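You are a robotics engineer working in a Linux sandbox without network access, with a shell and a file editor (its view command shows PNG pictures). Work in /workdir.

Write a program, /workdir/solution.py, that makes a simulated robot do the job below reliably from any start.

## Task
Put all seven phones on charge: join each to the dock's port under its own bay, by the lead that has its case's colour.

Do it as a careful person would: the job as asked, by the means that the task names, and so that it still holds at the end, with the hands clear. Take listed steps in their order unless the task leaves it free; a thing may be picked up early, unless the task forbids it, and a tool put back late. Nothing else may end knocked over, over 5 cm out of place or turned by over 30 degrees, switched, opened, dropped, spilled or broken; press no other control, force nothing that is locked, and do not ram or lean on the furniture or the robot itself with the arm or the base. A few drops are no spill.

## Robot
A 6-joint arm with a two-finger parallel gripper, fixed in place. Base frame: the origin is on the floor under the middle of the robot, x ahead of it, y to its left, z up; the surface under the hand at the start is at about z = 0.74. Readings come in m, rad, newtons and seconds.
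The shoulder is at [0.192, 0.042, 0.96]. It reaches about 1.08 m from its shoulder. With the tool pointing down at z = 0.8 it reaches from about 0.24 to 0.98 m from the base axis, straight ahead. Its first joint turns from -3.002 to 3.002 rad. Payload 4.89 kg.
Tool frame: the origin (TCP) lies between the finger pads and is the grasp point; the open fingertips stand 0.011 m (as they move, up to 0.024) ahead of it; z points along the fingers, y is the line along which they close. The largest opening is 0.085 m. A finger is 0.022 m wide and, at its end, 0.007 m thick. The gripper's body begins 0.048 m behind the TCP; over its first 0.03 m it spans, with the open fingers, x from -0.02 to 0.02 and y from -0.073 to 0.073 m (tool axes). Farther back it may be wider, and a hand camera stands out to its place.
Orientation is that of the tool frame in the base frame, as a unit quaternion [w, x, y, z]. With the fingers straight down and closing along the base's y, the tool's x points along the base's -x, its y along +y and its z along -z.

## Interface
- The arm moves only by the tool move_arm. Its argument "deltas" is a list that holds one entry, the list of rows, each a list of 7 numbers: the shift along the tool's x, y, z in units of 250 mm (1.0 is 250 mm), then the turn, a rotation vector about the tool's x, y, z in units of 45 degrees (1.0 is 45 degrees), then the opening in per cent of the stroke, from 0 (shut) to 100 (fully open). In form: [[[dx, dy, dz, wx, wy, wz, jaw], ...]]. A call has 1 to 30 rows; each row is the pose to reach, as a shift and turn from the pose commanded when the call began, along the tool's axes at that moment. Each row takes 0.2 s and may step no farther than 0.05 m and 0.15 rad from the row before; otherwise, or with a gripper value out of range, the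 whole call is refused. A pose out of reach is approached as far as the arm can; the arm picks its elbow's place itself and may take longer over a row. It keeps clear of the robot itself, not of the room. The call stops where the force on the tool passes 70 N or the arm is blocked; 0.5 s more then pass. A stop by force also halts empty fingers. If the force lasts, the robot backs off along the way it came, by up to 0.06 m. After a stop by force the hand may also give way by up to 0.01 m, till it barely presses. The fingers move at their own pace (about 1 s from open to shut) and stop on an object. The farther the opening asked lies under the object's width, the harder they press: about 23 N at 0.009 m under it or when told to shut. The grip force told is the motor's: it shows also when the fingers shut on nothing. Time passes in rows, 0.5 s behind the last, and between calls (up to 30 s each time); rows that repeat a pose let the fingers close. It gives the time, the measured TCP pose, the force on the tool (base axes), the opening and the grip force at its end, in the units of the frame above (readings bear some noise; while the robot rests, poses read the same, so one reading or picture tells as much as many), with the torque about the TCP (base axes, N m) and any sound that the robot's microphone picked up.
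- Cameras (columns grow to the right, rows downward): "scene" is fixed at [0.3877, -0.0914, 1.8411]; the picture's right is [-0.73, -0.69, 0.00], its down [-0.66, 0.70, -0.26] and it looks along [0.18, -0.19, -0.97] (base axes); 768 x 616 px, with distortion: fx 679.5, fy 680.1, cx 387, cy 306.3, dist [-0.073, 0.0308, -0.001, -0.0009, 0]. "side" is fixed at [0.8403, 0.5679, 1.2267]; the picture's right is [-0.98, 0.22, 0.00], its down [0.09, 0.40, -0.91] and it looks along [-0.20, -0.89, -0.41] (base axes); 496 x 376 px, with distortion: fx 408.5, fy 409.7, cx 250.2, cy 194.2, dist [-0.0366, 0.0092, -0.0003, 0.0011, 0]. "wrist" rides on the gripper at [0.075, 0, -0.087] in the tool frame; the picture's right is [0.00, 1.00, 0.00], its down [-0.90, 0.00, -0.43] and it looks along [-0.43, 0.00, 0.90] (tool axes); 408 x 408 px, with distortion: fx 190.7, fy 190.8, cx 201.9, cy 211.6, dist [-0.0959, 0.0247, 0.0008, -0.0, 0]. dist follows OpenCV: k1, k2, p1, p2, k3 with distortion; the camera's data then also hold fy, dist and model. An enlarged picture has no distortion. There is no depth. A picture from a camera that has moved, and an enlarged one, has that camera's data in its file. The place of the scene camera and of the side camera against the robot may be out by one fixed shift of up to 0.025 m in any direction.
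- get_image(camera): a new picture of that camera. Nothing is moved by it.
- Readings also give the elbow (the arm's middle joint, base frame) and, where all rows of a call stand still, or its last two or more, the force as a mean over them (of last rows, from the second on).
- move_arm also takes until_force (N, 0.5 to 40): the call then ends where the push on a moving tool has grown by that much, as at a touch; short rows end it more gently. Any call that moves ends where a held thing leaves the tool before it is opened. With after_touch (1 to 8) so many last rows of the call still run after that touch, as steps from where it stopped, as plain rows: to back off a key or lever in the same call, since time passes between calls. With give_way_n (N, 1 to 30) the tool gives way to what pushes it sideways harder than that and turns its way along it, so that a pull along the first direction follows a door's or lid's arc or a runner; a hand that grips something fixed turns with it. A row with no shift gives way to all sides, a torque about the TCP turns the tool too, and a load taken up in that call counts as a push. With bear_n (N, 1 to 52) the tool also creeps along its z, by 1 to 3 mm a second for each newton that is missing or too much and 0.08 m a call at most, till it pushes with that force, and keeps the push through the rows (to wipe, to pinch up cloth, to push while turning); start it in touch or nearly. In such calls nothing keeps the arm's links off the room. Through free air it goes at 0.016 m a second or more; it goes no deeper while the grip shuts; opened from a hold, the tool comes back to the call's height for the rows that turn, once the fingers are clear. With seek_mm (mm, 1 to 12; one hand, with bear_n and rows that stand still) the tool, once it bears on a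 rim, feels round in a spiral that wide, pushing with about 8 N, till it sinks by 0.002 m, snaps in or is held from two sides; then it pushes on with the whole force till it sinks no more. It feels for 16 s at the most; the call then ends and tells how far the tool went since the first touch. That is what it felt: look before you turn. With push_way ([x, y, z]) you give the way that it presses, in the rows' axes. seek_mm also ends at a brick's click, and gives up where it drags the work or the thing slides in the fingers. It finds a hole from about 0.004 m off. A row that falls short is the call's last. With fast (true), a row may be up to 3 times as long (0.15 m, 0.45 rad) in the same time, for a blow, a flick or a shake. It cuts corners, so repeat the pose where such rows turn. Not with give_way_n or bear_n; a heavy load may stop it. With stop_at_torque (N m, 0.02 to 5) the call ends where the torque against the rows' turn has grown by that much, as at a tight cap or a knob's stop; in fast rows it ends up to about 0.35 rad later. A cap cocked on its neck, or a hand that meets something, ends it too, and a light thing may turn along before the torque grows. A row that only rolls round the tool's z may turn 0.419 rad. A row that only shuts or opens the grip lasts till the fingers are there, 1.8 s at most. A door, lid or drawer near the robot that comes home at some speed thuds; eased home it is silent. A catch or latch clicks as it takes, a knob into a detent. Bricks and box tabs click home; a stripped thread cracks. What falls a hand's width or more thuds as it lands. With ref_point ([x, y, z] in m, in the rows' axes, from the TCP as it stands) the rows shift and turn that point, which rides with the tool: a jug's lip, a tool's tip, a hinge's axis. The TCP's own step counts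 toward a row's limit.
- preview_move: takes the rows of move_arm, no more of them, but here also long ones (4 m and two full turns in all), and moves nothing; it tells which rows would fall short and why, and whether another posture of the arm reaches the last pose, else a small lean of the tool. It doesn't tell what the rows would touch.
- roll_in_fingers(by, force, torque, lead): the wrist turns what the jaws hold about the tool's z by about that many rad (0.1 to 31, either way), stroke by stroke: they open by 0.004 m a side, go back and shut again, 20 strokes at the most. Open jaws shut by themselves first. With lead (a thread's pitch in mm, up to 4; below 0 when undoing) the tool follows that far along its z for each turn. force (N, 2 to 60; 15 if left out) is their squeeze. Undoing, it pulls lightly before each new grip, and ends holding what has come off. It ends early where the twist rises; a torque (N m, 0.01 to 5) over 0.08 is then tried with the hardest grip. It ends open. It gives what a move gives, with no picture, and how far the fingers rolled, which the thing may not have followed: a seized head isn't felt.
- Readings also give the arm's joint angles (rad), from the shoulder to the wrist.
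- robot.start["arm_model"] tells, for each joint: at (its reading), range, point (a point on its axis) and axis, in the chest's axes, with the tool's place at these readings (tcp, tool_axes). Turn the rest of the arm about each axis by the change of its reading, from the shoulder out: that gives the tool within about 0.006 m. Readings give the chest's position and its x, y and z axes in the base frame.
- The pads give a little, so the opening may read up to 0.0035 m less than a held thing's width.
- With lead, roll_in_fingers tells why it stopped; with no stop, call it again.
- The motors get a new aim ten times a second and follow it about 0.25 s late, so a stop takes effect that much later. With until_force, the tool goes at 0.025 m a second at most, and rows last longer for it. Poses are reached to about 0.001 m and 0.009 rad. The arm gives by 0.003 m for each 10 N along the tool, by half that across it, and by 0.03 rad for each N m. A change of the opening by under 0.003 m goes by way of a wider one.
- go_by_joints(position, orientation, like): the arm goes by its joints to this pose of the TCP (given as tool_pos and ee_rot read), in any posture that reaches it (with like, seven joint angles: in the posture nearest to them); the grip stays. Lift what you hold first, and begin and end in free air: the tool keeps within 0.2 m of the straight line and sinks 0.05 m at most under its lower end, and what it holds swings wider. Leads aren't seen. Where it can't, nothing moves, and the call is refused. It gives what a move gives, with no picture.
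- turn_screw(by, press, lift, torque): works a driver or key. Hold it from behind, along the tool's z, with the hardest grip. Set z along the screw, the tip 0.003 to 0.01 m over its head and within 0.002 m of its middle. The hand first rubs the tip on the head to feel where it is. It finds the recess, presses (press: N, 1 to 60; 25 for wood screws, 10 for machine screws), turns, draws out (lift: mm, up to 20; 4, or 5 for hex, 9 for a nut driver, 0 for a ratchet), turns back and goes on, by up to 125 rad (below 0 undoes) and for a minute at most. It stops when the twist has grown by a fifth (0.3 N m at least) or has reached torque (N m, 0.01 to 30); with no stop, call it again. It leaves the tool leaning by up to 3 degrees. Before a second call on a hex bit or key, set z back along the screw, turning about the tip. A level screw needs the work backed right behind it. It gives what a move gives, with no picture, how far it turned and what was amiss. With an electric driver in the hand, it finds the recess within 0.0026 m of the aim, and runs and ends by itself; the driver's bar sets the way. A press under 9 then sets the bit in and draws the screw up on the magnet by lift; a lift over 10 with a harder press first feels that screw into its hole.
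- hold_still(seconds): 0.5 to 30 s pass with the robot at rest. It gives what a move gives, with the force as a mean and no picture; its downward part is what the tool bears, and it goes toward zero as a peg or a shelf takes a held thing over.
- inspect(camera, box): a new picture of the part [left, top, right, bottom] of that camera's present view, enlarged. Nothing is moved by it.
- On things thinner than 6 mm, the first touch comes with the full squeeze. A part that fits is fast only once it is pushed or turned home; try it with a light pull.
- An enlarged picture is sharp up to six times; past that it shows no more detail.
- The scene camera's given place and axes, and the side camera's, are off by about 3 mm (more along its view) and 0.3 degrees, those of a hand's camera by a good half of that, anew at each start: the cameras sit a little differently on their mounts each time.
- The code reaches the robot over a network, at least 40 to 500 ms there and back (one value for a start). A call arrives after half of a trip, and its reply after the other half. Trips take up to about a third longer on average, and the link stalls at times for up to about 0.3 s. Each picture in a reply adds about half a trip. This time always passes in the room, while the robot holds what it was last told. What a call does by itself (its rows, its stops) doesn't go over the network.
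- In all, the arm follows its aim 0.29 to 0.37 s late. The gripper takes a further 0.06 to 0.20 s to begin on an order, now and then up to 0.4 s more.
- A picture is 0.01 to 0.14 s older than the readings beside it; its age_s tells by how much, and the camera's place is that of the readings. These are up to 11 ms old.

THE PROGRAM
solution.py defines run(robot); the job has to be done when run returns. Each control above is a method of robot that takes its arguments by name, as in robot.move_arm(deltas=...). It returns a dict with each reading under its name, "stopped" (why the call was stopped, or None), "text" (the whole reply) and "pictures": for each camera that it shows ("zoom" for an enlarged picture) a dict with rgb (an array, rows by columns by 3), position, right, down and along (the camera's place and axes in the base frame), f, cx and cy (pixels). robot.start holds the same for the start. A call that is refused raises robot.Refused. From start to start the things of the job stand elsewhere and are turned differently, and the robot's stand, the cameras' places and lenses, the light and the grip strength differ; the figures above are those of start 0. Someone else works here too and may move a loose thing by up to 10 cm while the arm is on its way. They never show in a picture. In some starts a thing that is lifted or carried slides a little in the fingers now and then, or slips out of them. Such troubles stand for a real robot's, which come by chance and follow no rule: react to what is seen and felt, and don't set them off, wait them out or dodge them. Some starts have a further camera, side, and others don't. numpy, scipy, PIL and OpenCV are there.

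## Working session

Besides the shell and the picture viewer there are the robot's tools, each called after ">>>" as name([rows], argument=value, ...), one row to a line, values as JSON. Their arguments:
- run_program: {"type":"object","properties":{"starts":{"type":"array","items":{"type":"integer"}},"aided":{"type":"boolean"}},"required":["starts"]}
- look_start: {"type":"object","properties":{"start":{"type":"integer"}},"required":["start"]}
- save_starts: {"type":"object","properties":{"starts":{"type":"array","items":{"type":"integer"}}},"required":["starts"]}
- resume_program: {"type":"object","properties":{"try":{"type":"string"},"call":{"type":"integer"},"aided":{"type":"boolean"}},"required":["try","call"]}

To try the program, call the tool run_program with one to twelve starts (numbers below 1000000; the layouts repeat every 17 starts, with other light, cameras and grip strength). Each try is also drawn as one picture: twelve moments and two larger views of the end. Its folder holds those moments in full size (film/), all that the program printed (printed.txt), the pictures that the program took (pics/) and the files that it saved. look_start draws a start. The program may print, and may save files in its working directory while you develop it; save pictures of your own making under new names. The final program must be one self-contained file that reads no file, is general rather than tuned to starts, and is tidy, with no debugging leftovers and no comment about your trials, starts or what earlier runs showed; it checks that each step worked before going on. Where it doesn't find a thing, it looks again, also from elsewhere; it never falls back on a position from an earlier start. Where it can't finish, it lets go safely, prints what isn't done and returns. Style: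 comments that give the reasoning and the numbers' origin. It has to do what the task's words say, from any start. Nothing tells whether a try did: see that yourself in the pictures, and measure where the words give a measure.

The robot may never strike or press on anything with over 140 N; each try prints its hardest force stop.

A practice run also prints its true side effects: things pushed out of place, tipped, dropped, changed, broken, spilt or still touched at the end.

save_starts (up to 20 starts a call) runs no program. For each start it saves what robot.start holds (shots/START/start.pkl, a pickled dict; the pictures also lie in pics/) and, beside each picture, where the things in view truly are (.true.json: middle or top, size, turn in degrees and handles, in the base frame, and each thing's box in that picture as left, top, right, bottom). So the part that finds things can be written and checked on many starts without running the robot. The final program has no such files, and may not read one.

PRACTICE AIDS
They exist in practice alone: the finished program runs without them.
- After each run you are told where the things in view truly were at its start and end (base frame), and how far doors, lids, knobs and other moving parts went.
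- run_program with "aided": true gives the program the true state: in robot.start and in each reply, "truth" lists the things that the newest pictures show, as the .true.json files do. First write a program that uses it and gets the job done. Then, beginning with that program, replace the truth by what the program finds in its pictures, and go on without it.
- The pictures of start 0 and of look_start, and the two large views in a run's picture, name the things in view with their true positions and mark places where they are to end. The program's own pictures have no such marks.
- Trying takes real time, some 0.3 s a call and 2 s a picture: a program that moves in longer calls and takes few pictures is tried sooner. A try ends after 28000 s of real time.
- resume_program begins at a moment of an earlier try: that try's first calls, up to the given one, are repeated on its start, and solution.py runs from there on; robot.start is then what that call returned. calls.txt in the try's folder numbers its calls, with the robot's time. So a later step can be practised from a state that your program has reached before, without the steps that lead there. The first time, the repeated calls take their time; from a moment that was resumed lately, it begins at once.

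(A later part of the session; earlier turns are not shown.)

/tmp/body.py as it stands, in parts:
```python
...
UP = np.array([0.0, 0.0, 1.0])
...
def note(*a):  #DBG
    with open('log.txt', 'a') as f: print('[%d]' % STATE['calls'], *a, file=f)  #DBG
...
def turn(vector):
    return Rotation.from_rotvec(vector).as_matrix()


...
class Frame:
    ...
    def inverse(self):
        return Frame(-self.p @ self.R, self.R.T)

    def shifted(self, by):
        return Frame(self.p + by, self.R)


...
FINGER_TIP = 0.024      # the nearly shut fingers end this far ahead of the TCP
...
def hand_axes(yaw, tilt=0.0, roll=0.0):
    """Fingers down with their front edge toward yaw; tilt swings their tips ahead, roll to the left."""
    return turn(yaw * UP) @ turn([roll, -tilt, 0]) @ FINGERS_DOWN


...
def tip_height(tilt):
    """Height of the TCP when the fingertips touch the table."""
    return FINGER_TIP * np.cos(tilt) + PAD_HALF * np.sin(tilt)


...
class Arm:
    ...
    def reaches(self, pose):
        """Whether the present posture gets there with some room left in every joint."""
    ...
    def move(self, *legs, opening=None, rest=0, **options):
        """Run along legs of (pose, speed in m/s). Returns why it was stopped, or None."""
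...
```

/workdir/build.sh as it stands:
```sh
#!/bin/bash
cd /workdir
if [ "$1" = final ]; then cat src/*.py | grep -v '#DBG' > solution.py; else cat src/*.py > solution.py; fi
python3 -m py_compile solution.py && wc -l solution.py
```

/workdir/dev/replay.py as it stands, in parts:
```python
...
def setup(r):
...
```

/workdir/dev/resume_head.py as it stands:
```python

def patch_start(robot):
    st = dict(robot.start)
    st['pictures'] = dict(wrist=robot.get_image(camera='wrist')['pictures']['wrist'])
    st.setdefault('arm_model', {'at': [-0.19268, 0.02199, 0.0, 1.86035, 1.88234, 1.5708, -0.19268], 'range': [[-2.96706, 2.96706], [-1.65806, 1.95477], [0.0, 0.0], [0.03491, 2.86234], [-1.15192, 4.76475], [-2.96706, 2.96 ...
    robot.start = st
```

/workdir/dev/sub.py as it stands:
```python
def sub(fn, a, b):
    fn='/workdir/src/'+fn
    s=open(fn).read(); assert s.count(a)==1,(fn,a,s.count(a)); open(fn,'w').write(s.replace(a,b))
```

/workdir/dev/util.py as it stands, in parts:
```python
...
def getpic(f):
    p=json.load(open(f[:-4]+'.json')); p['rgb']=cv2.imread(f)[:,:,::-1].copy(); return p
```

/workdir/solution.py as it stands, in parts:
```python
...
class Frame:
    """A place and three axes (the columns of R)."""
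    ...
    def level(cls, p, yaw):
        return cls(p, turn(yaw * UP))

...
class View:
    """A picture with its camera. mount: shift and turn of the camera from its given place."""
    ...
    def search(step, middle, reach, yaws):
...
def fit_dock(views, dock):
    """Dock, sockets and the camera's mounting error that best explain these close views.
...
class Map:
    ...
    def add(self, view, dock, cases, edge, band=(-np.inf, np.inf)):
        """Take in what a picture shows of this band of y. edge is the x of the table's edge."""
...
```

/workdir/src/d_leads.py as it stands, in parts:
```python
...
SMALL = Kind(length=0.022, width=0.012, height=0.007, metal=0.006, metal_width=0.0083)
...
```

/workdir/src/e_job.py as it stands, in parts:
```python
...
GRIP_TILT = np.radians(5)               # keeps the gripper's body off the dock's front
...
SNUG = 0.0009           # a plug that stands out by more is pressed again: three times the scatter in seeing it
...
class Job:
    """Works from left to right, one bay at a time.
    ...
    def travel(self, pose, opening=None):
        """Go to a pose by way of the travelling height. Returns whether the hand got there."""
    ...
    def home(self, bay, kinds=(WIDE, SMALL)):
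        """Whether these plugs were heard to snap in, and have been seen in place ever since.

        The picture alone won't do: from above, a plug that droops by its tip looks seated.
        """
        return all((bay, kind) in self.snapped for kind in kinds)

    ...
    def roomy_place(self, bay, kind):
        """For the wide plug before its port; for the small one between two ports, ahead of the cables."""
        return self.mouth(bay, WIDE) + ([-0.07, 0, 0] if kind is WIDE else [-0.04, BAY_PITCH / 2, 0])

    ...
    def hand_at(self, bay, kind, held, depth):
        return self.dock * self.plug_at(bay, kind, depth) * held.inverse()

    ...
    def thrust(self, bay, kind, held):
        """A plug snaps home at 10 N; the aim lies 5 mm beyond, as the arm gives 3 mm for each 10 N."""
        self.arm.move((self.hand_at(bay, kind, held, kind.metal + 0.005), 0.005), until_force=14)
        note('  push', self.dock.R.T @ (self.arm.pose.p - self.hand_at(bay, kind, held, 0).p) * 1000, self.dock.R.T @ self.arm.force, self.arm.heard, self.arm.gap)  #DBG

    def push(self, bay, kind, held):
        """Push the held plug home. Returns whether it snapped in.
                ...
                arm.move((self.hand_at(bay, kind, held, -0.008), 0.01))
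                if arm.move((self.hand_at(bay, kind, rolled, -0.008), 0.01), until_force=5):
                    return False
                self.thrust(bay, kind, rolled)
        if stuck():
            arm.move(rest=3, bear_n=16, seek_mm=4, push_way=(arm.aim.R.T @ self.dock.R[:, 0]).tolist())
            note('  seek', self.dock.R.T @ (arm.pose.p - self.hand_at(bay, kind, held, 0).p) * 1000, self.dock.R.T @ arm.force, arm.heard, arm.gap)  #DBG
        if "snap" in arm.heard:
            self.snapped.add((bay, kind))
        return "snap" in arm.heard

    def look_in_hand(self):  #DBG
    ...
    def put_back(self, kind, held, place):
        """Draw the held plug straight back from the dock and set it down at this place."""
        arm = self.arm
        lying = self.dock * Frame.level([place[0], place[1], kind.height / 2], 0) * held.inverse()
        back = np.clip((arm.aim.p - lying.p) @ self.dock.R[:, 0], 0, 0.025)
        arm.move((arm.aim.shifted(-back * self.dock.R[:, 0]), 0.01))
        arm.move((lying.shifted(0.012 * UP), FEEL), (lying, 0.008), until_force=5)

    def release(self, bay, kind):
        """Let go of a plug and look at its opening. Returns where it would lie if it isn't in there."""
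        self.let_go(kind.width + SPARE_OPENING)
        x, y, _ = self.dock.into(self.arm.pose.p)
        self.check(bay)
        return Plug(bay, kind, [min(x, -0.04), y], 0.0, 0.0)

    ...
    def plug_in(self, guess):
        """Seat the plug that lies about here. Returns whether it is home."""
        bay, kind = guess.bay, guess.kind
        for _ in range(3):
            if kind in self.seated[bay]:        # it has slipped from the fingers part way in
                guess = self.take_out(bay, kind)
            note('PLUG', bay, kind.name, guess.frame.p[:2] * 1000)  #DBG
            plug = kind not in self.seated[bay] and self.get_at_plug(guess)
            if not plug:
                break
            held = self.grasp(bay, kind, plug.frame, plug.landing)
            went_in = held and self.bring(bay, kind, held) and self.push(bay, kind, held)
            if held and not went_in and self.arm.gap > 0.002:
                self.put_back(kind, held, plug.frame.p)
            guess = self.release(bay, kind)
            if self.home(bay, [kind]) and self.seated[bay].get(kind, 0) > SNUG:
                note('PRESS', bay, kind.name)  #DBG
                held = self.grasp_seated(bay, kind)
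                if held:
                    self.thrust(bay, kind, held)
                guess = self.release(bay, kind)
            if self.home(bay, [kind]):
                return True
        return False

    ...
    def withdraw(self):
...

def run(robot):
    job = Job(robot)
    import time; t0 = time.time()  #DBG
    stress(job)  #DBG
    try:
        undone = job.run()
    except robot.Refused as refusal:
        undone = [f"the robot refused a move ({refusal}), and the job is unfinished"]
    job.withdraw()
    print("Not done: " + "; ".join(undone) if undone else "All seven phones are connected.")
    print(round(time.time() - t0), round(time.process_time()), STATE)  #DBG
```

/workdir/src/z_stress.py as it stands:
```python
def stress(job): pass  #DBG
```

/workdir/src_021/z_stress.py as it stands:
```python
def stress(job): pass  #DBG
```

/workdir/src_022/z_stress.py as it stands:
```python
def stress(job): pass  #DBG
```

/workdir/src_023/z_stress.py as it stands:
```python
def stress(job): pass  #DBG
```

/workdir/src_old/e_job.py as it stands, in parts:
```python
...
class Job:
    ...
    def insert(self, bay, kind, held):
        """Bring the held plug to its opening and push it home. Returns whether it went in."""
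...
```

```bash
cd /workdir && cat dev/replay.py; head -12 runs/023_start267/log.txt; cat src/c_dock.py | sed -n 40,90p; sed -n '258,266p' runs/023_start267/calls.txt | cut -c1-160; cat dev/z_stress_drop.py
```

```text
# helpers to replay a run's survey pictures offline
import sys,time,pickle,os,re; sys.path[:0]=['/workdir/dev','/workdir']
from util import *
os.chdir('/tmp')
from solution import *
def setup(r):
    log=open(f'/workdir/runs/{r}/log.txt').read().split('\n')
    l=[x for x in log if ' dock [' in x][0]; c0=int(l[1:l.index(']')])
    v=[float(x) for x in re.findall(r'-?\d+\.\d*',l)]
    dock=Frame.level(np.array(v[:3])/1000,np.radians(v[3]))
    B=bycall(r); cs=list(B)
    cases=case_colours(View(getpic(B[cs[1]])),dock)
    surveys={}
    for c in cs:
        if c>c0:
            p=json.load(open(B[c][:-4]+'.json'))
            if dock.into(np.array(p['position']))[2]>0.33: surveys[c]=B[c]
    return dock,cases,surveys,B
[2] dock 0.73 [ 594.81 -452.21  740.  ] -45.0
[4] dock 0.73 [ 594.1  -450.09  740.  ] -45.0
[8] table 740.3326140755738 0.035355339059327376 edge -0.29199999999999987
[18] fit 20 20 0.29 [-0.69  0.17  0.07 -2.14 -2.28  4.36] [ 0.25  0.05 -0.18]
[18] dock [ 596.15 -454.08  740.28] -45.00849057220839
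[26] RELAY 1 for 0 from [-277.71  207.75] to 370 under [] 385 False
[28]   cable 0 0.81 [-0.6  0.6]
[30]   down [ 0.44  0.55 -0.02]
[31]   pinch 0.003
[40]   laid [-89. -29.   6.] [-91.  38.   1.] 385 [-34.  39.] v0
[40] RELAY 2 for 0 from [-209.82  131.74] to -460 under [] 385 True
[42]   cable 0 0.84 [-0.  -0.6]
    """Dock, sockets and the camera's mounting error that best explain these close views.

    The views look from different sides, so a camera that sits off its given place (by some 2 mm
    and 0.2 degrees) would see the same port in different places. Returns None if too little shows.
    """
    guess, mount = dock, np.zeros(6)
    sockets = np.array([bay_middle(b) + SOCKET_AT for b in range(BAYS)])
    nominal = sockets.copy()

    def unpack(x):
        return (Frame.level(guess.p + x[:3], guess.yaw + x[3]), x[4:10],
                nominal + x[10:13] + x[13:].reshape(BAYS, 3))

    # known beforehand: the dock's place roughly and its height by touch; its turn; the mount;
    # the phones together; each phone in its bay
    spread = np.r_[0.02, 0.02, 0.0001, 0.05, [0.002] * 3, [0.004] * 3,
                   [0.002] * 3, [0.001, 0.001, 0.0002] * BAYS]
    x = np.zeros(len(spread))
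    for reach in (0.011, 0.003):
        sightings = []
        for view in views:
            view.remount(mount)
            for bay in range(BAYS):
                for is_port, place, look in ((True, bay_middle(bay) + PORT_AT, PORT_LOOK),
                                             (False, sockets[bay], SOCKET_LOOK)):
                    uv = view.project(dock.out(place))
                    if (uv > 0).all() and (uv < view.rgb.shape[0]).all():
                        found = find_opening(view, dock, place, reach=reach, **look)
                        if found:
                            sightings.append((view, bay, is_port, found[1]))
        if len(sightings) < 12:
            return None

        def misses(x):
            dock, mount, sockets = unpack(x)
            for view in views:
                view.remount(mount)
            return np.array([view.project(dock.out(bay_middle(bay) + PORT_AT if is_port else sockets[bay])) - uv
                             for view, bay, is_port, uv in sightings])

        for loss in ("soft_l1", "cauchy"):
            x = least_squares(lambda x: np.r_[misses(x).ravel() / 0.4, x / spread], x,
                              x_scale=spread, loss=loss, f_scale=2.0).x
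        dock, mount, sockets = unpack(x)
    good = np.linalg.norm(misses(x), axis=1) < 1.5
    note('fit', len(good), good.sum(), np.sqrt((misses(x)[good] ** 2).mean()).round(2), mount * 1000, (sockets - nominal).mean(0) * 1000)  #DBG
    # Both end bays must show: otherwise the fit could be a whole bay off.
    seen = {bay for (_, bay, is_port, _), ok in zip(sightings, good) if ok and not is_port}
    if good.sum() < 12 or not {0, BAYS - 1} <= seen:
        return None
    return dock, mount, sockets
258 669.8 s move_arm
259 673.7 s move_arm
260 678.9 s move_arm
261 680.7 s move_arm
262 682.0 s move_arm
263 683.8 s move_arm
264 683.9 s inspect
265 686.5 s move_arm
266 686.6 s inspect
def stress(job):  #DBG
    rng = np.random.default_rng(int(np.asarray(job.arm.robot.start['pictures']['wrist']['rgb']).sum()))  #DBG
    arm = job.arm; send = arm._send; left = [3]  #DBG
    def _send(path, options):  #DBG
        high = [k for k, f in enumerate(path) if f.p[2] > 0.74 + (0.08 if arm.gap < 0.005 else 0.04)]  #DBG
        if arm.opening == 0 and arm.gap > 0.001 and len(path) > 8 and high and not options and left[0] and rng.random() < (0.13 if arm.gap < 0.005 else 0.04):  #DBG
            left[0] -= 1  #DBG
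            k = rng.choice(high)  #DBG
            send(path[:k + 1], options)  #DBG
            note('    > DROP', job.dock.into(arm.pose.p) * 1000)  #DBG
            arm.opening = arm.gap + 0.008; send([arm.aim] * 3, {})  #DBG
            arm.opening = 0; send([arm.aim] * 3, {})  #DBG
            return 'the held thing left the tool'  #DBG
        return send(path, options)  #DBG
    arm._send = _send  #DBG
```

```bash
cd /workdir && python3 - <<'EOF'
import sys; sys.path.insert(0,'/workdir/dev')
from sub import sub
sub('e_job.py','''            self.snapped.add((bay, kind))
''','''            self.snapped.add((bay, kind))
            self.seated[bay][kind] = 0.0
''')
sub('e_job.py','self.seated[bay].get(kind, 0) > SNUG','self.seated[bay][kind] > SNUG')
EOF
./build.sh
cat > dev/mkresume.py <<'EOF'
#!/usr/bin/env python3
"""mkresume.py run 'python body using job' : writes solution.py for resume_program with the run's dock state"""
import sys; sys.path.insert(0,'/workdir/dev')
import subprocess
subprocess.run('/workdir/build.sh')
from replay import *
r,body=sys.argv[1:3]
dock,cases,surveys,B=setup(r)
log=open(f'/workdir/runs/{r}/log.txt').read()
c1=int(re.search(r'\[(\d+)\] fit',log)[1]); c0=int(re.search(r'\[(\d+)\] table',log)[1])
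edge=float(re.search(r'edge (\S+)',log)[1])
views=[View(getpic(B[c])) for c in B if c0<c<=c1]
dock,mount,sockets=fit_dock(views,dock)
print(dock.p,dock.yaw,mount)
src=open('/workdir/solution.py').read()+open('/workdir/dev/resume_head.py').read()+f'''
def run(robot):
    patch_start(robot)
    job = Job(robot); arm = job.arm
    job.dock = Frame.level({dock.p.tolist()}, {dock.yaw})
    arm.mount, job.sockets, job.cases, job.edge = np.array({mount.tolist()}), np.array({sockets.tolist()}), np.array({cases.tolist()}), {edge}
    arm.opening = 0 if robot.start['grasp_force'] > 5 else arm.gap
    def known(bay, kinds):
        for k in kinds: job.seated[bay][k] = 0.0; job.snapped.add((bay, k))
'''+''.join('    '+l+'\n' for l in body.split('\n'))+'    job.withdraw()\n'
open('/workdir/solution.py','w').write(src)
EOF
python3 dev/mkresume.py 023_start267 'for b in range(4): known(b,(WIDE,SMALL))
known(4,[WIDE])
print(job.plug_in(Plug(4,SMALL,[-0.079,-0.076],0,0)))'; tail -15 solution.py
```

```text
1559 solution.py
1559 solution.py
[ 0.6  -0.45  0.74] -0.7855373266694197 [-0.  0.  0. -0. -0.  0.]
    st.setdefault('arm_model', {'at': [-0.19268, 0.02199, 0.0, 1.86035, 1.88234, 1.5708, -0.19268], 'range': [[-2.96706, 2.96706], [-1.65806, 1.95477], [0.0, 0.0], [0.03491, 2.86234], [-1.15192, 4.76475], [-2.96706, 2.96706], [-3.05433, 3.05433]], 'point': [[0.06, 0.0, 0.0], [0.0864, 0.1354, 0.0], [0.0864, 0.1354, 0.0], [0.0705, 0.0051, 0.4249], [0.4367, -0.0664, 0.3047], [0.4611, 0.0583, 0.3047], [0.5592, 0.0391, 0.2047]], 'axis': [[0.0, 0.0, 1.0], [0.1916, 0.9815, 0.0], [0.0, 0.0, 0.0], [0.1916, 0.9815, 0.0], [-0.1916, -0.9815, 0.0], [-0.9815, 0.1916, 0.0], [0.0, 0.0, -1.0]], 'slides': [False, False, False, False, False, False, False], 'tcp': [0.5592, 0.0391, 0.0627], 'tool_axes': [[-1.0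, 0.0, 0.0], [0.0, 1.0, 0.0], [0.0, 0.0, -1.0]]})
    robot.start = st

def run(robot):
    patch_start(robot)
    job = Job(robot); arm = job.arm
    job.dock = Frame.level([0.5961487534167405, -0.45408149459716807, 0.7402319955553638], -0.7855373266694197)
    arm.mount, job.sockets, job.cases, job.edge = np.array([-0.0006969348456679244, 0.00012934473557685004, 9.088939237236525e-05, -0.002114973645080978, -0.0022720299799558765, 0.004354292209700421]), np.array([[-0.0017325622961823042, 0.26412973014759544, 0.059829615284687346], [-0.0017916285702756869, 0.17601363850122984, 0.05986339739733826], [-0.001694840176299062, 0.08808655118577591, 0.0598317334415144], [-0.001985028474234805, 0.0002471278236931803, 0.05979862822840087], [-0.001385390287765978, -0.0881983584514952, 0.059684304703803384], [-0.0019327183869009724, -0.1761463752990145, 0.059951014076249746], [-0.0017239275516328229, -0.2637697526927314, 0.0598349683233361]]), np.array([[0.5000554919242859, 1.0704314708709717, 0.6116159558296204], [1.558910608291626, 0.8763376474380493, 0.3864588737487793], [0.7183337211608887, 0.47619208693504333, 0.979853093624115], [1.8617247343063354, 1.7669605016708374, 1.6708524227142334], [1.4297475814819336, 0.45291098952293396, 0.4279410243034363], [0.4948749244213104, 0.776883065700531, 1.3568366765975952], [1.8605499267578125, 1.5445247888565063, 0.5715757012367249]]), -0.29199999999999987
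    arm.opening = 0 if robot.start['grasp_force'] > 5 else arm.gap
    def known(bay, kinds):
        for k in kinds: job.seated[bay][k] = 0.0; job.snapped.add((bay, k))
    for b in range(4): known(b,(WIDE,SMALL))
    known(4,[WIDE])
    print(job.plug_in(Plug(4,SMALL,[-0.079,-0.076],0,0)))
    job.withdraw()
```

>>> resume_program(try="023_start267", call=264)

```text
start 267: the program ran to its end; ended at 684 s after 4 calls; force stops 0; side effects: none; picture: runs/031_start267/film.png
truly, at the start (base frame, m): green charging lead middle [0.484, -0.24, 0.742]; green wide plug middle [0.552, -0.318, 0.744], turned -126.0 degrees; green small plug middle [0.578, -0.282, 0.743], turned -126.0 degrees; orange charging lead middle [0.613, -0.135, 0.742]; orange wide plug middle [0.699, -0.192, 0.744], turned -111.0 degrees; orange small plug middle [0.715, -0.151, 0.743], turned -111.0 degrees; purple charging lead middle [0.605, -0.242, 0.742]; purple wide plug middle [0.686, -0.307, 0.744], turned -117.0 degrees; purple small plug middle [0.705, -0.268, 0.743], turned -117.0 degrees; white charging lead middle [0.351, -0.422, 0.742]; white wide plug middle [0.445, -0.464, 0.744], turned -102.0 degrees; white small plug middle [0.454, -0.421, 0.743], turned -102.0 degrees; red charging lead middle [0.444, -0.342, 0.742]; red wide plug middle [0.521, -0.412, 0.744], turned -120.0 degrees; red small plug middle [0.542, -0.373, 0.743], turned -120.0 degrees; blue charging lead middle [0.249, -0.568, 0.742]
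truly, at the end (base frame, m): green charging lead middle [0.7, -0.201, 0.764]; green wide plug middle [0.757, -0.283, 0.764], turned -135.0 degrees; green small plug middle [0.777, -0.261, 0.799], turned -135.0 degrees; orange charging lead middle [0.639, -0.262, 0.765]; orange wide plug middle [0.694, -0.346, 0.764], turned -135.0 degrees; orange small plug middle [0.715, -0.323, 0.799], turned -135.0 degrees; purple charging lead middle [0.498, -0.279, 0.742]; purple wide plug middle [0.55, -0.372, 0.744], turned -131.0 degrees; purple small plug middle [0.59, -0.326, 0.743], turned -139.0 degrees; white charging lead middle [0.349, -0.421, 0.742]; white wide plug middle [0.444, -0.463, 0.744], turned -102.0 degrees; white small plug middle [0.451, -0.42, 0.743], turned -103.0 degrees; red charging lead middle [0.724, -0.057, 0.742]; red wide plug middle [0.775, -0.15, 0.744], turned -132.0 degrees; red small plug middle [0.817, -0.105, 0.743], turned -137.0 degrees; blue charging lead middle [0.249, -0.568, 0.742]
False
```

```bash
cd /workdir && cat > dev/z_stress_slip.py <<'EOF'
def stress(job):
    rng = np.random.default_rng(int(np.asarray(job.arm.robot.start['pictures']['wrist']['rgb']).sum()))
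    arm = job.arm; thrust = job.thrust; plug_in = job.plug_in; left = [4]; busy = [False]
    def slip(bay, kind, held):
        if (bay, kind) not in job.snapped and not busy[0] and left[0] and rng.random() < 0.3:
            left[0] -= 1
            d = rng.uniform(-0.004, kind.metal - 0.0025)
            arm.move((job.hand_at(bay, kind, held, d), 0.005), until_force=8)
            note('    > SLIP', round(d * 1000, 1), arm.heard)
            if 'snap' in arm.heard: return
            arm.move(opening=kind.width + 0.006, rest=4)
            arm.move((arm.aim.shifted(0.014 * UP), 0.03)); arm.move(opening=0, rest=3)
            return
        thrust(bay, kind, held)
    def rolled(guess):
        ok = plug_in(guess); bay, kind = guess.bay, guess.kind
        if ok and rng.random() < 0.25:
            roll = rng.choice([-1, 1]) * rng.uniform(0.3, 0.75 if kind is SMALL else 0.5)
            tilt = GRIP_TILT
            held = Frame([kind.grip - FINGER_TIP * np.sin(tilt), 0, tip_height(tilt) - kind.height / 2], hand_axes(0, tilt)).inverse()
            true = held * Frame(0.0035 * abs(roll) * UP, turn([roll, 0, 0]))
            pose = job.hand_at(bay, kind, true, kind.metal)
            if not (arm.reaches(pose) and arm.reaches(pose.shifted(0.08 * UP))): return ok
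            job.travel(job.hand_at(bay, kind, held, kind.metal).shifted(0.06 * UP), kind.width + 0.012)
            arm.move((pose.shifted(-0.03 * pose.R[:, 2]), 0.05), (pose, 0.02), until_force=5)
            arm.move(opening=0, rest=4)
            arm.move((job.hand_at(bay, kind, true, -0.02), 0.01))
            job.snapped.discard((bay, kind)); job.seated[bay].pop(kind)
            arm.move((job.hand_at(bay, kind, held, -0.02), 0.02), (job.hand_at(bay, kind, held, -0.008), 0.01))
            note('    > ROLLED', kind.name, round(np.degrees(roll)), arm.gap)
            busy[0] = True; went = job.push(bay, kind, held); busy[0] = False
            if not went and arm.gap > .002: job.put_back(kind, held, job.roomy_place(bay, kind))
            g = job.release(bay, kind)
            ok = job.home(bay, [kind]) or plug_in(g)
        return ok
    job.thrust = slip; job.plug_in = rolled
EOF
sed 's/$/  #DBG/' dev/z_stress_slip.py > src/z_stress.py && ./build.sh
```

```text
1594 solution.py
```

>>> run_program(starts=[258,264,267,256,257,259,260,262])

```text
start 258: the program ran to its end; ended at 1912 s after 791 calls; force stops 0; side effects: none; picture: runs/032_start258/film.png
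truly, at the start (base frame, m): green charging lead middle [0.487, -0.12, 0.742]; green wide plug middle [0.535, -0.215, 0.744], turned -144.0 degrees; green small plug middle [0.558, -0.187, 0.743], turned -147.0 degrees; orange charging lead middle [0.693, -0.014, 0.742]; orange wide plug middle [0.748, -0.101, 0.744], turned -136.0 degrees; orange small plug middle [0.779, -0.07, 0.743], turned -136.0 degrees; purple charging lead middle [0.577, -0.128, 0.742]; purple wide plug middle [0.628, -0.218, 0.744], turned -139.0 degrees; purple small plug middle [0.661, -0.189, 0.743], turned -139.0 degrees; white charging lead middle [0.366, -0.266, 0.742]; white wide plug middle [0.408, -0.361, 0.744], turned -144.0 degrees; white small plug middle [0.443, -0.334, 0.743], turned -144.0 degrees; red charging lead middle [0.458, -0.196, 0.742]; red wide plug middle [0.496, -0.29, 0.744], turned -148.0 degrees; red small plug middle [0.516, -0.279, 0.743], turned -154.0 degrees; blue charging lead middle [0.198, -0.514, 0.742]
truly, at the end (base frame, m): green charging lead middle [0.665, -0.095, 0.764]; green wide plug middle [0.721, -0.178, 0.764], turned -135.0 degrees; green small plug middle [0.741, -0.155, 0.799], turned -135.0 degrees; orange charging lead middle [0.603, -0.156, 0.765]; orange wide plug middle [0.659, -0.24, 0.765], turned -135.0 degrees; orange small plug middle [0.679, -0.217, 0.799], turned -135.0 degrees; purple charging lead middle [0.541, -0.218, 0.765]; purple wide plug middle [0.597, -0.302, 0.764], turned -135.0 degrees; purple small plug middle [0.617, -0.279, 0.799], turned -135.0 degrees; white charging lead middle [0.479, -0.281, 0.764]; white wide plug middle [0.534, -0.364, 0.764], turned -135.0 degrees; white small plug middle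 [0.555, -0.342, 0.799], turned -135.0 degrees; red charging lead middle [0.401, -0.343, 0.762]; red wide plug middle [0.472, -0.426, 0.763], turned -135.0 degrees; red small plug middle [0.477, -0.386, 0.799], turned -137.0 degrees; blue charging lead middle [0.172, -0.4, 0.751]
Not done: phone 5 from the left isn't connected; phone 6 from the left isn't connected; phone 7 from the left isn't connected
2500 108 {'calls': 791}

start 264: the program ran to its end; ended at 1786 s after 758 calls; force stops 0; side effects: none; picture: runs/032_start264/film.png
truly, at the start (base frame, m): green charging lead middle [0.336, -0.389, 0.742]; green wide plug middle [0.41, -0.46, 0.744], turned -121.0 degrees; green small plug middle [0.433, -0.422, 0.743], turned -121.0 degrees; orange charging lead middle [0.696, -0.267, 0.742]; orange wide plug middle [0.717, -0.369, 0.744], turned -156.0 degrees; orange small plug middle [0.757, -0.351, 0.743], turned -156.0 degrees; purple charging lead middle [0.475, -0.369, 0.742]; purple wide plug middle [0.54, -0.449, 0.744], turned -128.0 degrees; purple small plug middle [0.567, -0.414, 0.743], turned -128.0 degrees; white charging lead middle [0.285, -0.491, 0.743]; white wide plug middle [0.305, -0.593, 0.744], turned -156.0 degrees; white small plug middle [0.344, -0.574, 0.743], turned -157.0 degrees; red charging lead middle [0.282, -0.46, 0.744]; red wide plug middle [0.362, -0.526, 0.744], turned -116.0 degrees; red small plug middle [0.382, -0.487, 0.743], turned -121.0 degrees; blue charging lead middle [0.09, -0.781, 0.742]
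truly, at the end (base frame, m): green charging lead middle [0.559, -0.343, 0.764]; green wide plug middle [0.615, -0.425, 0.764], turned -135.0 degrees; green small plug middle [0.634, -0.403, 0.799], turned -135.0 degrees; orange charging lead middle [0.498, -0.403, 0.764]; orange wide plug middle [0.553, -0.487, 0.764], turned -135.0 degrees; orange small plug middle [0.572, -0.465, 0.799], turned -135.0 degrees; purple charging lead middle [0.434, -0.465, 0.768]; purple wide plug middle [0.491, -0.55, 0.764], turned -135.0 degrees; purple small plug middle [0.511, -0.527, 0.798], turned -135.0 degrees; white charging lead middle [0.371, -0.529, 0.771]; white wide plug middle [0.428, -0.612, 0.764], turned -135.0 degrees; white small plug middle [0.448, -0.59, 0.799], turned -135.0 degrees; red charging lead middle [0.309, -0.592, 0.764]; red wide plug middle [0.366, -0.674, 0.764], turned -135.0 degrees; red small plug middle [0.386, -0.652, 0.799], turned -135.0 degrees; blue charging lead middle [0.23, -0.655, 0.764]
Not done: phone 6 from the left isn't connected; phone 7 from the left isn't connected
2467 105 {'calls': 758}

start 267: the program ran to its end; ended at 1967 s after 834 calls; force stops 0; side effects: none; picture: runs/032_start267/film.png
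truly, at the start (base frame, m): green charging lead middle [0.484, -0.24, 0.742]; green wide plug middle [0.552, -0.318, 0.744], turned -126.0 degrees; green small plug middle [0.578, -0.282, 0.743], turned -126.0 degrees; orange charging lead middle [0.613, -0.135, 0.742]; orange wide plug middle [0.699, -0.192, 0.744], turned -111.0 degrees; orange small plug middle [0.715, -0.151, 0.743], turned -111.0 degrees; purple charging lead middle [0.605, -0.242, 0.742]; purple wide plug middle [0.686, -0.307, 0.744], turned -117.0 degrees; purple small plug middle [0.705, -0.268, 0.743], turned -117.0 degrees; white charging lead middle [0.351, -0.422, 0.742]; white wide plug middle [0.445, -0.464, 0.744], turned -102.0 degrees; white small plug middle [0.454, -0.421, 0.743], turned -102.0 degrees; red charging lead middle [0.444, -0.342, 0.742]; red wide plug middle [0.521, -0.412, 0.744], turned -120.0 degrees; red small plug middle [0.542, -0.373, 0.743], turned -120.0 degrees; blue charging lead middle [0.249, -0.568, 0.742]
truly, at the end (base frame, m): green charging lead middle [0.7, -0.201, 0.764]; green wide plug middle [0.756, -0.284, 0.764], turned -135.0 degrees; green small plug middle [0.777, -0.261, 0.799], turned -135.0 degrees; orange charging lead middle [0.637, -0.262, 0.771]; orange wide plug middle [0.694, -0.346, 0.764], turned -135.0 degrees; orange small plug middle [0.714, -0.323, 0.799], turned -135.0 degrees; purple charging lead middle [0.572, -0.319, 0.764]; purple wide plug middle [0.632, -0.408, 0.764], turned -134.0 degrees; purple small plug middle [0.635, -0.37, 0.799], turned -136.0 degrees; white charging lead middle [0.513, -0.388, 0.764]; white wide plug middle [0.57, -0.47, 0.764], turned -135.0 degrees; white small plug middle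 [0.589, -0.447, 0.799], turned -135.0 degrees; red charging lead middle [0.451, -0.45, 0.764]; red wide plug middle [0.508, -0.533, 0.764], turned -135.0 degrees; red small plug middle [0.528, -0.51, 0.799], turned -135.0 degrees; blue charging lead middle [0.39, -0.511, 0.764]
Not done: phone 3 from the left isn't connected
2836 110 {'calls': 834}

start 256: the program ran to its end; ended at 2047 s after 783 calls; force stops 1, the hardest at 70 N; side effects: cd purple phone tipped; picture: runs/032_start256/film.png
truly, at the start (base frame, m): green charging lead middle [0.498, -0.152, 0.742]; green wide plug middle [0.557, -0.237, 0.744], turned -133.0 degrees; green small plug middle [0.586, -0.204, 0.743], turned -133.0 degrees; orange charging lead middle [0.595, -0.017, 0.743]; orange wide plug middle [0.685, -0.067, 0.744], turned -107.0 degrees; orange small plug middle [0.699, -0.024, 0.743], turned -107.0 degrees; purple charging lead middle [0.593, -0.059, 0.743]; purple wide plug middle [0.615, -0.16, 0.744], turned -154.0 degrees; purple small plug middle [0.655, -0.142, 0.743], turned -154.0 degrees; white charging lead middle [0.339, -0.298, 0.742]; white wide plug middle [0.41, -0.373, 0.744], turned -124.0 degrees; white small plug middle [0.434, -0.336, 0.743], turned -124.0 degrees; red charging lead middle [0.434, -0.259, 0.742]; red wide plug middle [0.505, -0.334, 0.744], turned -124.0 degrees; red small plug middle [0.529, -0.298, 0.743], turned -124.0 degrees; blue charging lead middle [0.207, -0.428, 0.742]
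truly, at the end (base frame, m): green charging lead middle [0.665, -0.094, 0.764]; green wide plug middle [0.721, -0.178, 0.764], turned -135.0 degrees; green small plug middle [0.741, -0.155, 0.799], turned -135.0 degrees; orange charging lead middle [0.551, -0.162, 0.766]; orange wide plug middle [0.582, -0.084, 0.745], turned -31.0 degrees; orange small plug middle [0.66, -0.201, 0.798], turned -132.0 degrees; purple charging lead middle [0.544, -0.2, 0.75]; purple wide plug middle [0.596, -0.302, 0.765], turned -135.0 degrees; purple small plug middle [0.525, -0.261, 0.746], turned -55.0 degrees; white charging lead middle [0.479, -0.281, 0.764]; white wide plug middle [0.534, -0.364, 0.764], turned -135.0 degrees; white small plug middle [0.555, -0.342, 0.799], turned -135.0 degrees; red charging lead middle [0.4, -0.344, 0.764]; red wide plug middle [0.472, -0.426, 0.764], turned -135.0 degrees; red small plug middle [0.476, -0.387, 0.803], turned -132.0 degrees; blue charging lead middle [0.355, -0.404, 0.764]
Not done: phone 2 from the left isn't connected; phone 3 from the left isn't connected; phone 5 from the left isn't connected
2877 104 {'calls': 783}

start 257: the program ran to its end; ended at 1510 s after 623 calls; force stops 0; side effects: none; picture: runs/032_start257/film.png
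truly, at the start (base frame, m): green charging lead middle [0.611, -0.112, 0.742]; green wide plug middle [0.632, -0.213, 0.744], turned -156.0 degrees; green small plug middle [0.672, -0.195, 0.743], turned -156.0 degrees; orange charging lead middle [0.77, -0.076, 0.742]; orange wide plug middle [0.865, -0.117, 0.744], turned -101.0 degrees; orange small plug middle [0.873, -0.073, 0.743], turned -101.0 degrees; purple charging lead middle [0.679, -0.166, 0.742]; purple wide plug middle [0.71, -0.261, 0.744], turned -105.0 degrees; purple small plug middle [0.721, -0.218, 0.743], turned -105.0 degrees; white charging lead middle [0.473, -0.288, 0.742]; white wide plug middle [0.564, -0.337, 0.744], turned -106.0 degrees; white small plug middle [0.576, -0.295, 0.743], turned -106.0 degrees; red charging lead middle [0.604, -0.248, 0.742]; red wide plug middle [0.63, -0.348, 0.744], turned -153.0 degrees; red small plug middle [0.669, -0.328, 0.743], turned -153.0 degrees; blue charging lead middle [0.374, -0.623, 0.742]
truly, at the end (base frame, m): green charging lead middle [0.805, -0.095, 0.77]; green wide plug middle [0.862, -0.177, 0.764], turned -135.0 degrees; green small plug middle [0.883, -0.155, 0.799], turned -135.0 degrees; orange charging lead middle [0.747, -0.154, 0.765]; orange wide plug middle [0.8, -0.24, 0.764], turned -135.0 degrees; orange small plug middle [0.82, -0.218, 0.799], turned -135.0 degrees; purple charging lead middle [0.736, -0.208, 0.761]; purple wide plug middle [0.738, -0.302, 0.763], turned -134.0 degrees; purple small plug middle [0.758, -0.28, 0.799], turned -135.0 degrees; white charging lead middle [0.62, -0.282, 0.764]; white wide plug middle [0.676, -0.364, 0.764], turned -135.0 degrees; white small plug middle [0.696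, -0.342, 0.799], turned -135.0 degrees; red charging lead middle [0.556, -0.343, 0.772]; red wide plug middle [0.614, -0.426, 0.764], turned -135.0 degrees; red small plug middle [0.633, -0.404, 0.799], turned -135.0 degrees; blue charging lead middle [0.496, -0.405, 0.764]
All seven phones are connected.
2327 81 {'calls': 623}

start 259: the program ran to its end; ended at 1988 s after 783 calls; force stops 0; side effects: none; picture: runs/032_start259/film.png
truly, at the start (base frame, m): green charging lead middle [0.619, -0.219, 0.742]; green wide plug middle [0.675, -0.308, 0.744], turned -139.0 degrees; green small plug middle [0.704, -0.276, 0.743], turned -135.0 degrees; orange charging lead middle [0.731, -0.108, 0.742]; orange wide plug middle [0.821, -0.159, 0.744], turned -107.0 degrees; orange small plug middle [0.834, -0.116, 0.743], turned -107.0 degrees; purple charging lead middle [0.647, -0.204, 0.744]; purple wide plug middle [0.755, -0.242, 0.744], turned -103.0 degrees; purple small plug middle [0.739, -0.177, 0.743], turned -95.0 degrees; white charging lead middle [0.46, -0.338, 0.742]; white wide plug middle [0.533, -0.411, 0.744], turned -123.0 degrees; white small plug middle [0.557, -0.374, 0.743], turned -123.0 degrees; red charging lead middle [0.512, -0.231, 0.742]; red wide plug middle [0.591, -0.298, 0.744], turned -118.0 degrees; red small plug middle [0.611, -0.259, 0.743], turned -118.0 degrees; blue charging lead middle [0.338, -0.557, 0.742]
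truly, at the end (base frame, m): green charging lead middle [0.755, -0.128, 0.764]; green wide plug middle [0.827, -0.213, 0.764], turned -135.0 degrees; green small plug middle [0.829, -0.17, 0.803], turned -136.0 degrees; orange charging lead middle [0.709, -0.192, 0.765]; orange wide plug middle [0.765, -0.275, 0.764], turned -135.0 degrees; orange small plug middle [0.785, -0.253, 0.799], turned -135.0 degrees; purple charging lead middle [0.649, -0.252, 0.764]; purple wide plug middle [0.702, -0.337, 0.763], turned -135.0 degrees; purple small plug middle [0.723, -0.315, 0.799], turned -135.0 degrees; white charging lead middle [0.584, -0.317, 0.763]; white wide plug middle [0.64, -0.399, 0.763], turned -135.0 degrees; white small plug middle [0.66, -0.377, 0.799], turned -135.0 degrees; red charging lead middle [0.521, -0.379, 0.764]; red wide plug middle [0.578, -0.462, 0.764], turned -135.0 degrees; red small plug middle [0.598, -0.439, 0.799], turned -135.0 degrees; blue charging lead middle [0.461, -0.44, 0.765]
Not done: phone 1 from the left isn't connected
2730 99 {'calls': 783}

start 260: the program ran to its end; ended at 1974 s after 778 calls; force stops 0; side effects: none; picture: runs/032_start260/film.png
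truly, at the start (base frame, m): green charging lead middle [0.554, -0.104, 0.743]; green wide plug middle [0.564, -0.209, 0.744], turned -167.0 degrees; green small plug middle [0.592, -0.194, 0.744], turned -171.0 degrees; orange charging lead middle [0.811, -0.038, 0.742]; orange wide plug middle [0.88, -0.114, 0.744], turned -126.0 degrees; orange small plug middle [0.906, -0.078, 0.743], turned -126.0 degrees; purple charging lead middle [0.621, -0.139, 0.744]; purple wide plug middle [0.655, -0.236, 0.744], turned -151.0 degrees; purple small plug middle [0.693, -0.214, 0.743], turned -149.0 degrees; white charging lead middle [0.468, -0.295, 0.742]; white wide plug middle [0.497, -0.394, 0.744], turned -151.0 degrees; white small plug middle [0.536, -0.372, 0.743], turned -151.0 degrees; red charging lead middle [0.518, -0.214, 0.742]; red wide plug middle [0.578, -0.286, 0.744], turned -143.0 degrees; red small plug middle [0.613, -0.259, 0.743], turned -143.0 degrees; blue charging lead middle [0.317, -0.476, 0.742]
truly, at the end (base frame, m): green charging lead middle [0.719, -0.095, 0.763]; green wide plug middle [0.792, -0.178, 0.764], turned -135.0 degrees; green small plug middle [0.795, -0.136, 0.803], turned -136.0 degrees; orange charging lead middle [0.673, -0.157, 0.765]; orange wide plug middle [0.73, -0.24, 0.764], turned -135.0 degrees; orange small plug middle [0.749, -0.218, 0.799], turned -135.0 degrees; purple charging lead middle [0.608, -0.223, 0.764]; purple wide plug middle [0.667, -0.302, 0.764], turned -135.0 degrees; purple small plug middle [0.687, -0.28, 0.799], turned -135.0 degrees; white charging lead middle [0.534, -0.28, 0.767]; white wide plug middle [0.605, -0.365, 0.764], turned -135.0 degrees; white small plug middle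 [0.61, -0.323, 0.803], turned -133.0 degrees; red charging lead middle [0.471, -0.367, 0.765]; red wide plug middle [0.543, -0.427, 0.764], turned -135.0 degrees; red small plug middle [0.563, -0.405, 0.799], turned -135.0 degrees; blue charging lead middle [0.425, -0.405, 0.764]
Not done: phone 1 from the left isn't connected; phone 4 from the left isn't connected
2711 101 {'calls': 778}

start 262: the program ran to its end; ended at 1500 s after 664 calls; force stops 0; side effects: none; picture: runs/032_start262/film.png
truly, at the start (base frame, m): green charging lead middle [0.689, -0.186, 0.742]; green wide plug middle [0.749, -0.27, 0.744], turned -132.0 degrees; green small plug middle [0.779, -0.237, 0.743], turned -132.0 degrees; orange charging lead middle [0.821, -0.058, 0.743]; orange wide plug middle [0.911, -0.11, 0.744], turned -107.0 degrees; orange small plug middle [0.923, -0.067, 0.743], turned -110.0 degrees; purple charging lead middle [0.774, -0.048, 0.744]; purple wide plug middle [0.785, -0.15, 0.744], turned -161.0 degrees; purple small plug middle [0.826, -0.138, 0.744], turned -161.0 degrees; white charging lead middle [0.574, -0.336, 0.742]; white wide plug middle [0.622, -0.429, 0.744], turned -139.0 degrees; white small plug middle [0.655, -0.399, 0.743], turned -139.0 degrees; red charging lead middle [0.571, -0.233, 0.742]; red wide plug middle [0.624, -0.322, 0.744], turned -137.0 degrees; red small plug middle [0.656, -0.291, 0.743], turned -137.0 degrees; blue charging lead middle [0.424, -0.489, 0.742]
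truly, at the end (base frame, m): green charging lead middle [0.842, -0.13, 0.764]; green wide plug middle [0.898, -0.213, 0.764], turned -135.0 degrees; green small plug middle [0.918, -0.191, 0.799], turned -135.0 degrees; orange charging lead middle [0.78, -0.191, 0.764]; orange wide plug middle [0.836, -0.275, 0.764], turned -135.0 degrees; orange small plug middle [0.856, -0.253, 0.799], turned -135.0 degrees; purple charging lead middle [0.72, -0.252, 0.765]; purple wide plug middle [0.773, -0.337, 0.764], turned -135.0 degrees; purple small plug middle [0.794, -0.315, 0.799], turned -135.0 degrees; white charging lead middle [0.639, -0.316, 0.763]; white wide plug middle [0.711, -0.4, 0.764], turned -135.0 degrees; white small plug middle [0.714, -0.359, 0.799], turned -136.0 degrees; red charging lead middle [0.592, -0.379, 0.764]; red wide plug middle [0.649, -0.462, 0.764], turned -135.0 degrees; red small plug middle [0.669, -0.44, 0.799], turned -135.0 degrees; blue charging lead middle [0.531, -0.441, 0.764]
Not done: phone 4 from the left isn't connected
2131 89 {'calls': 664}
```

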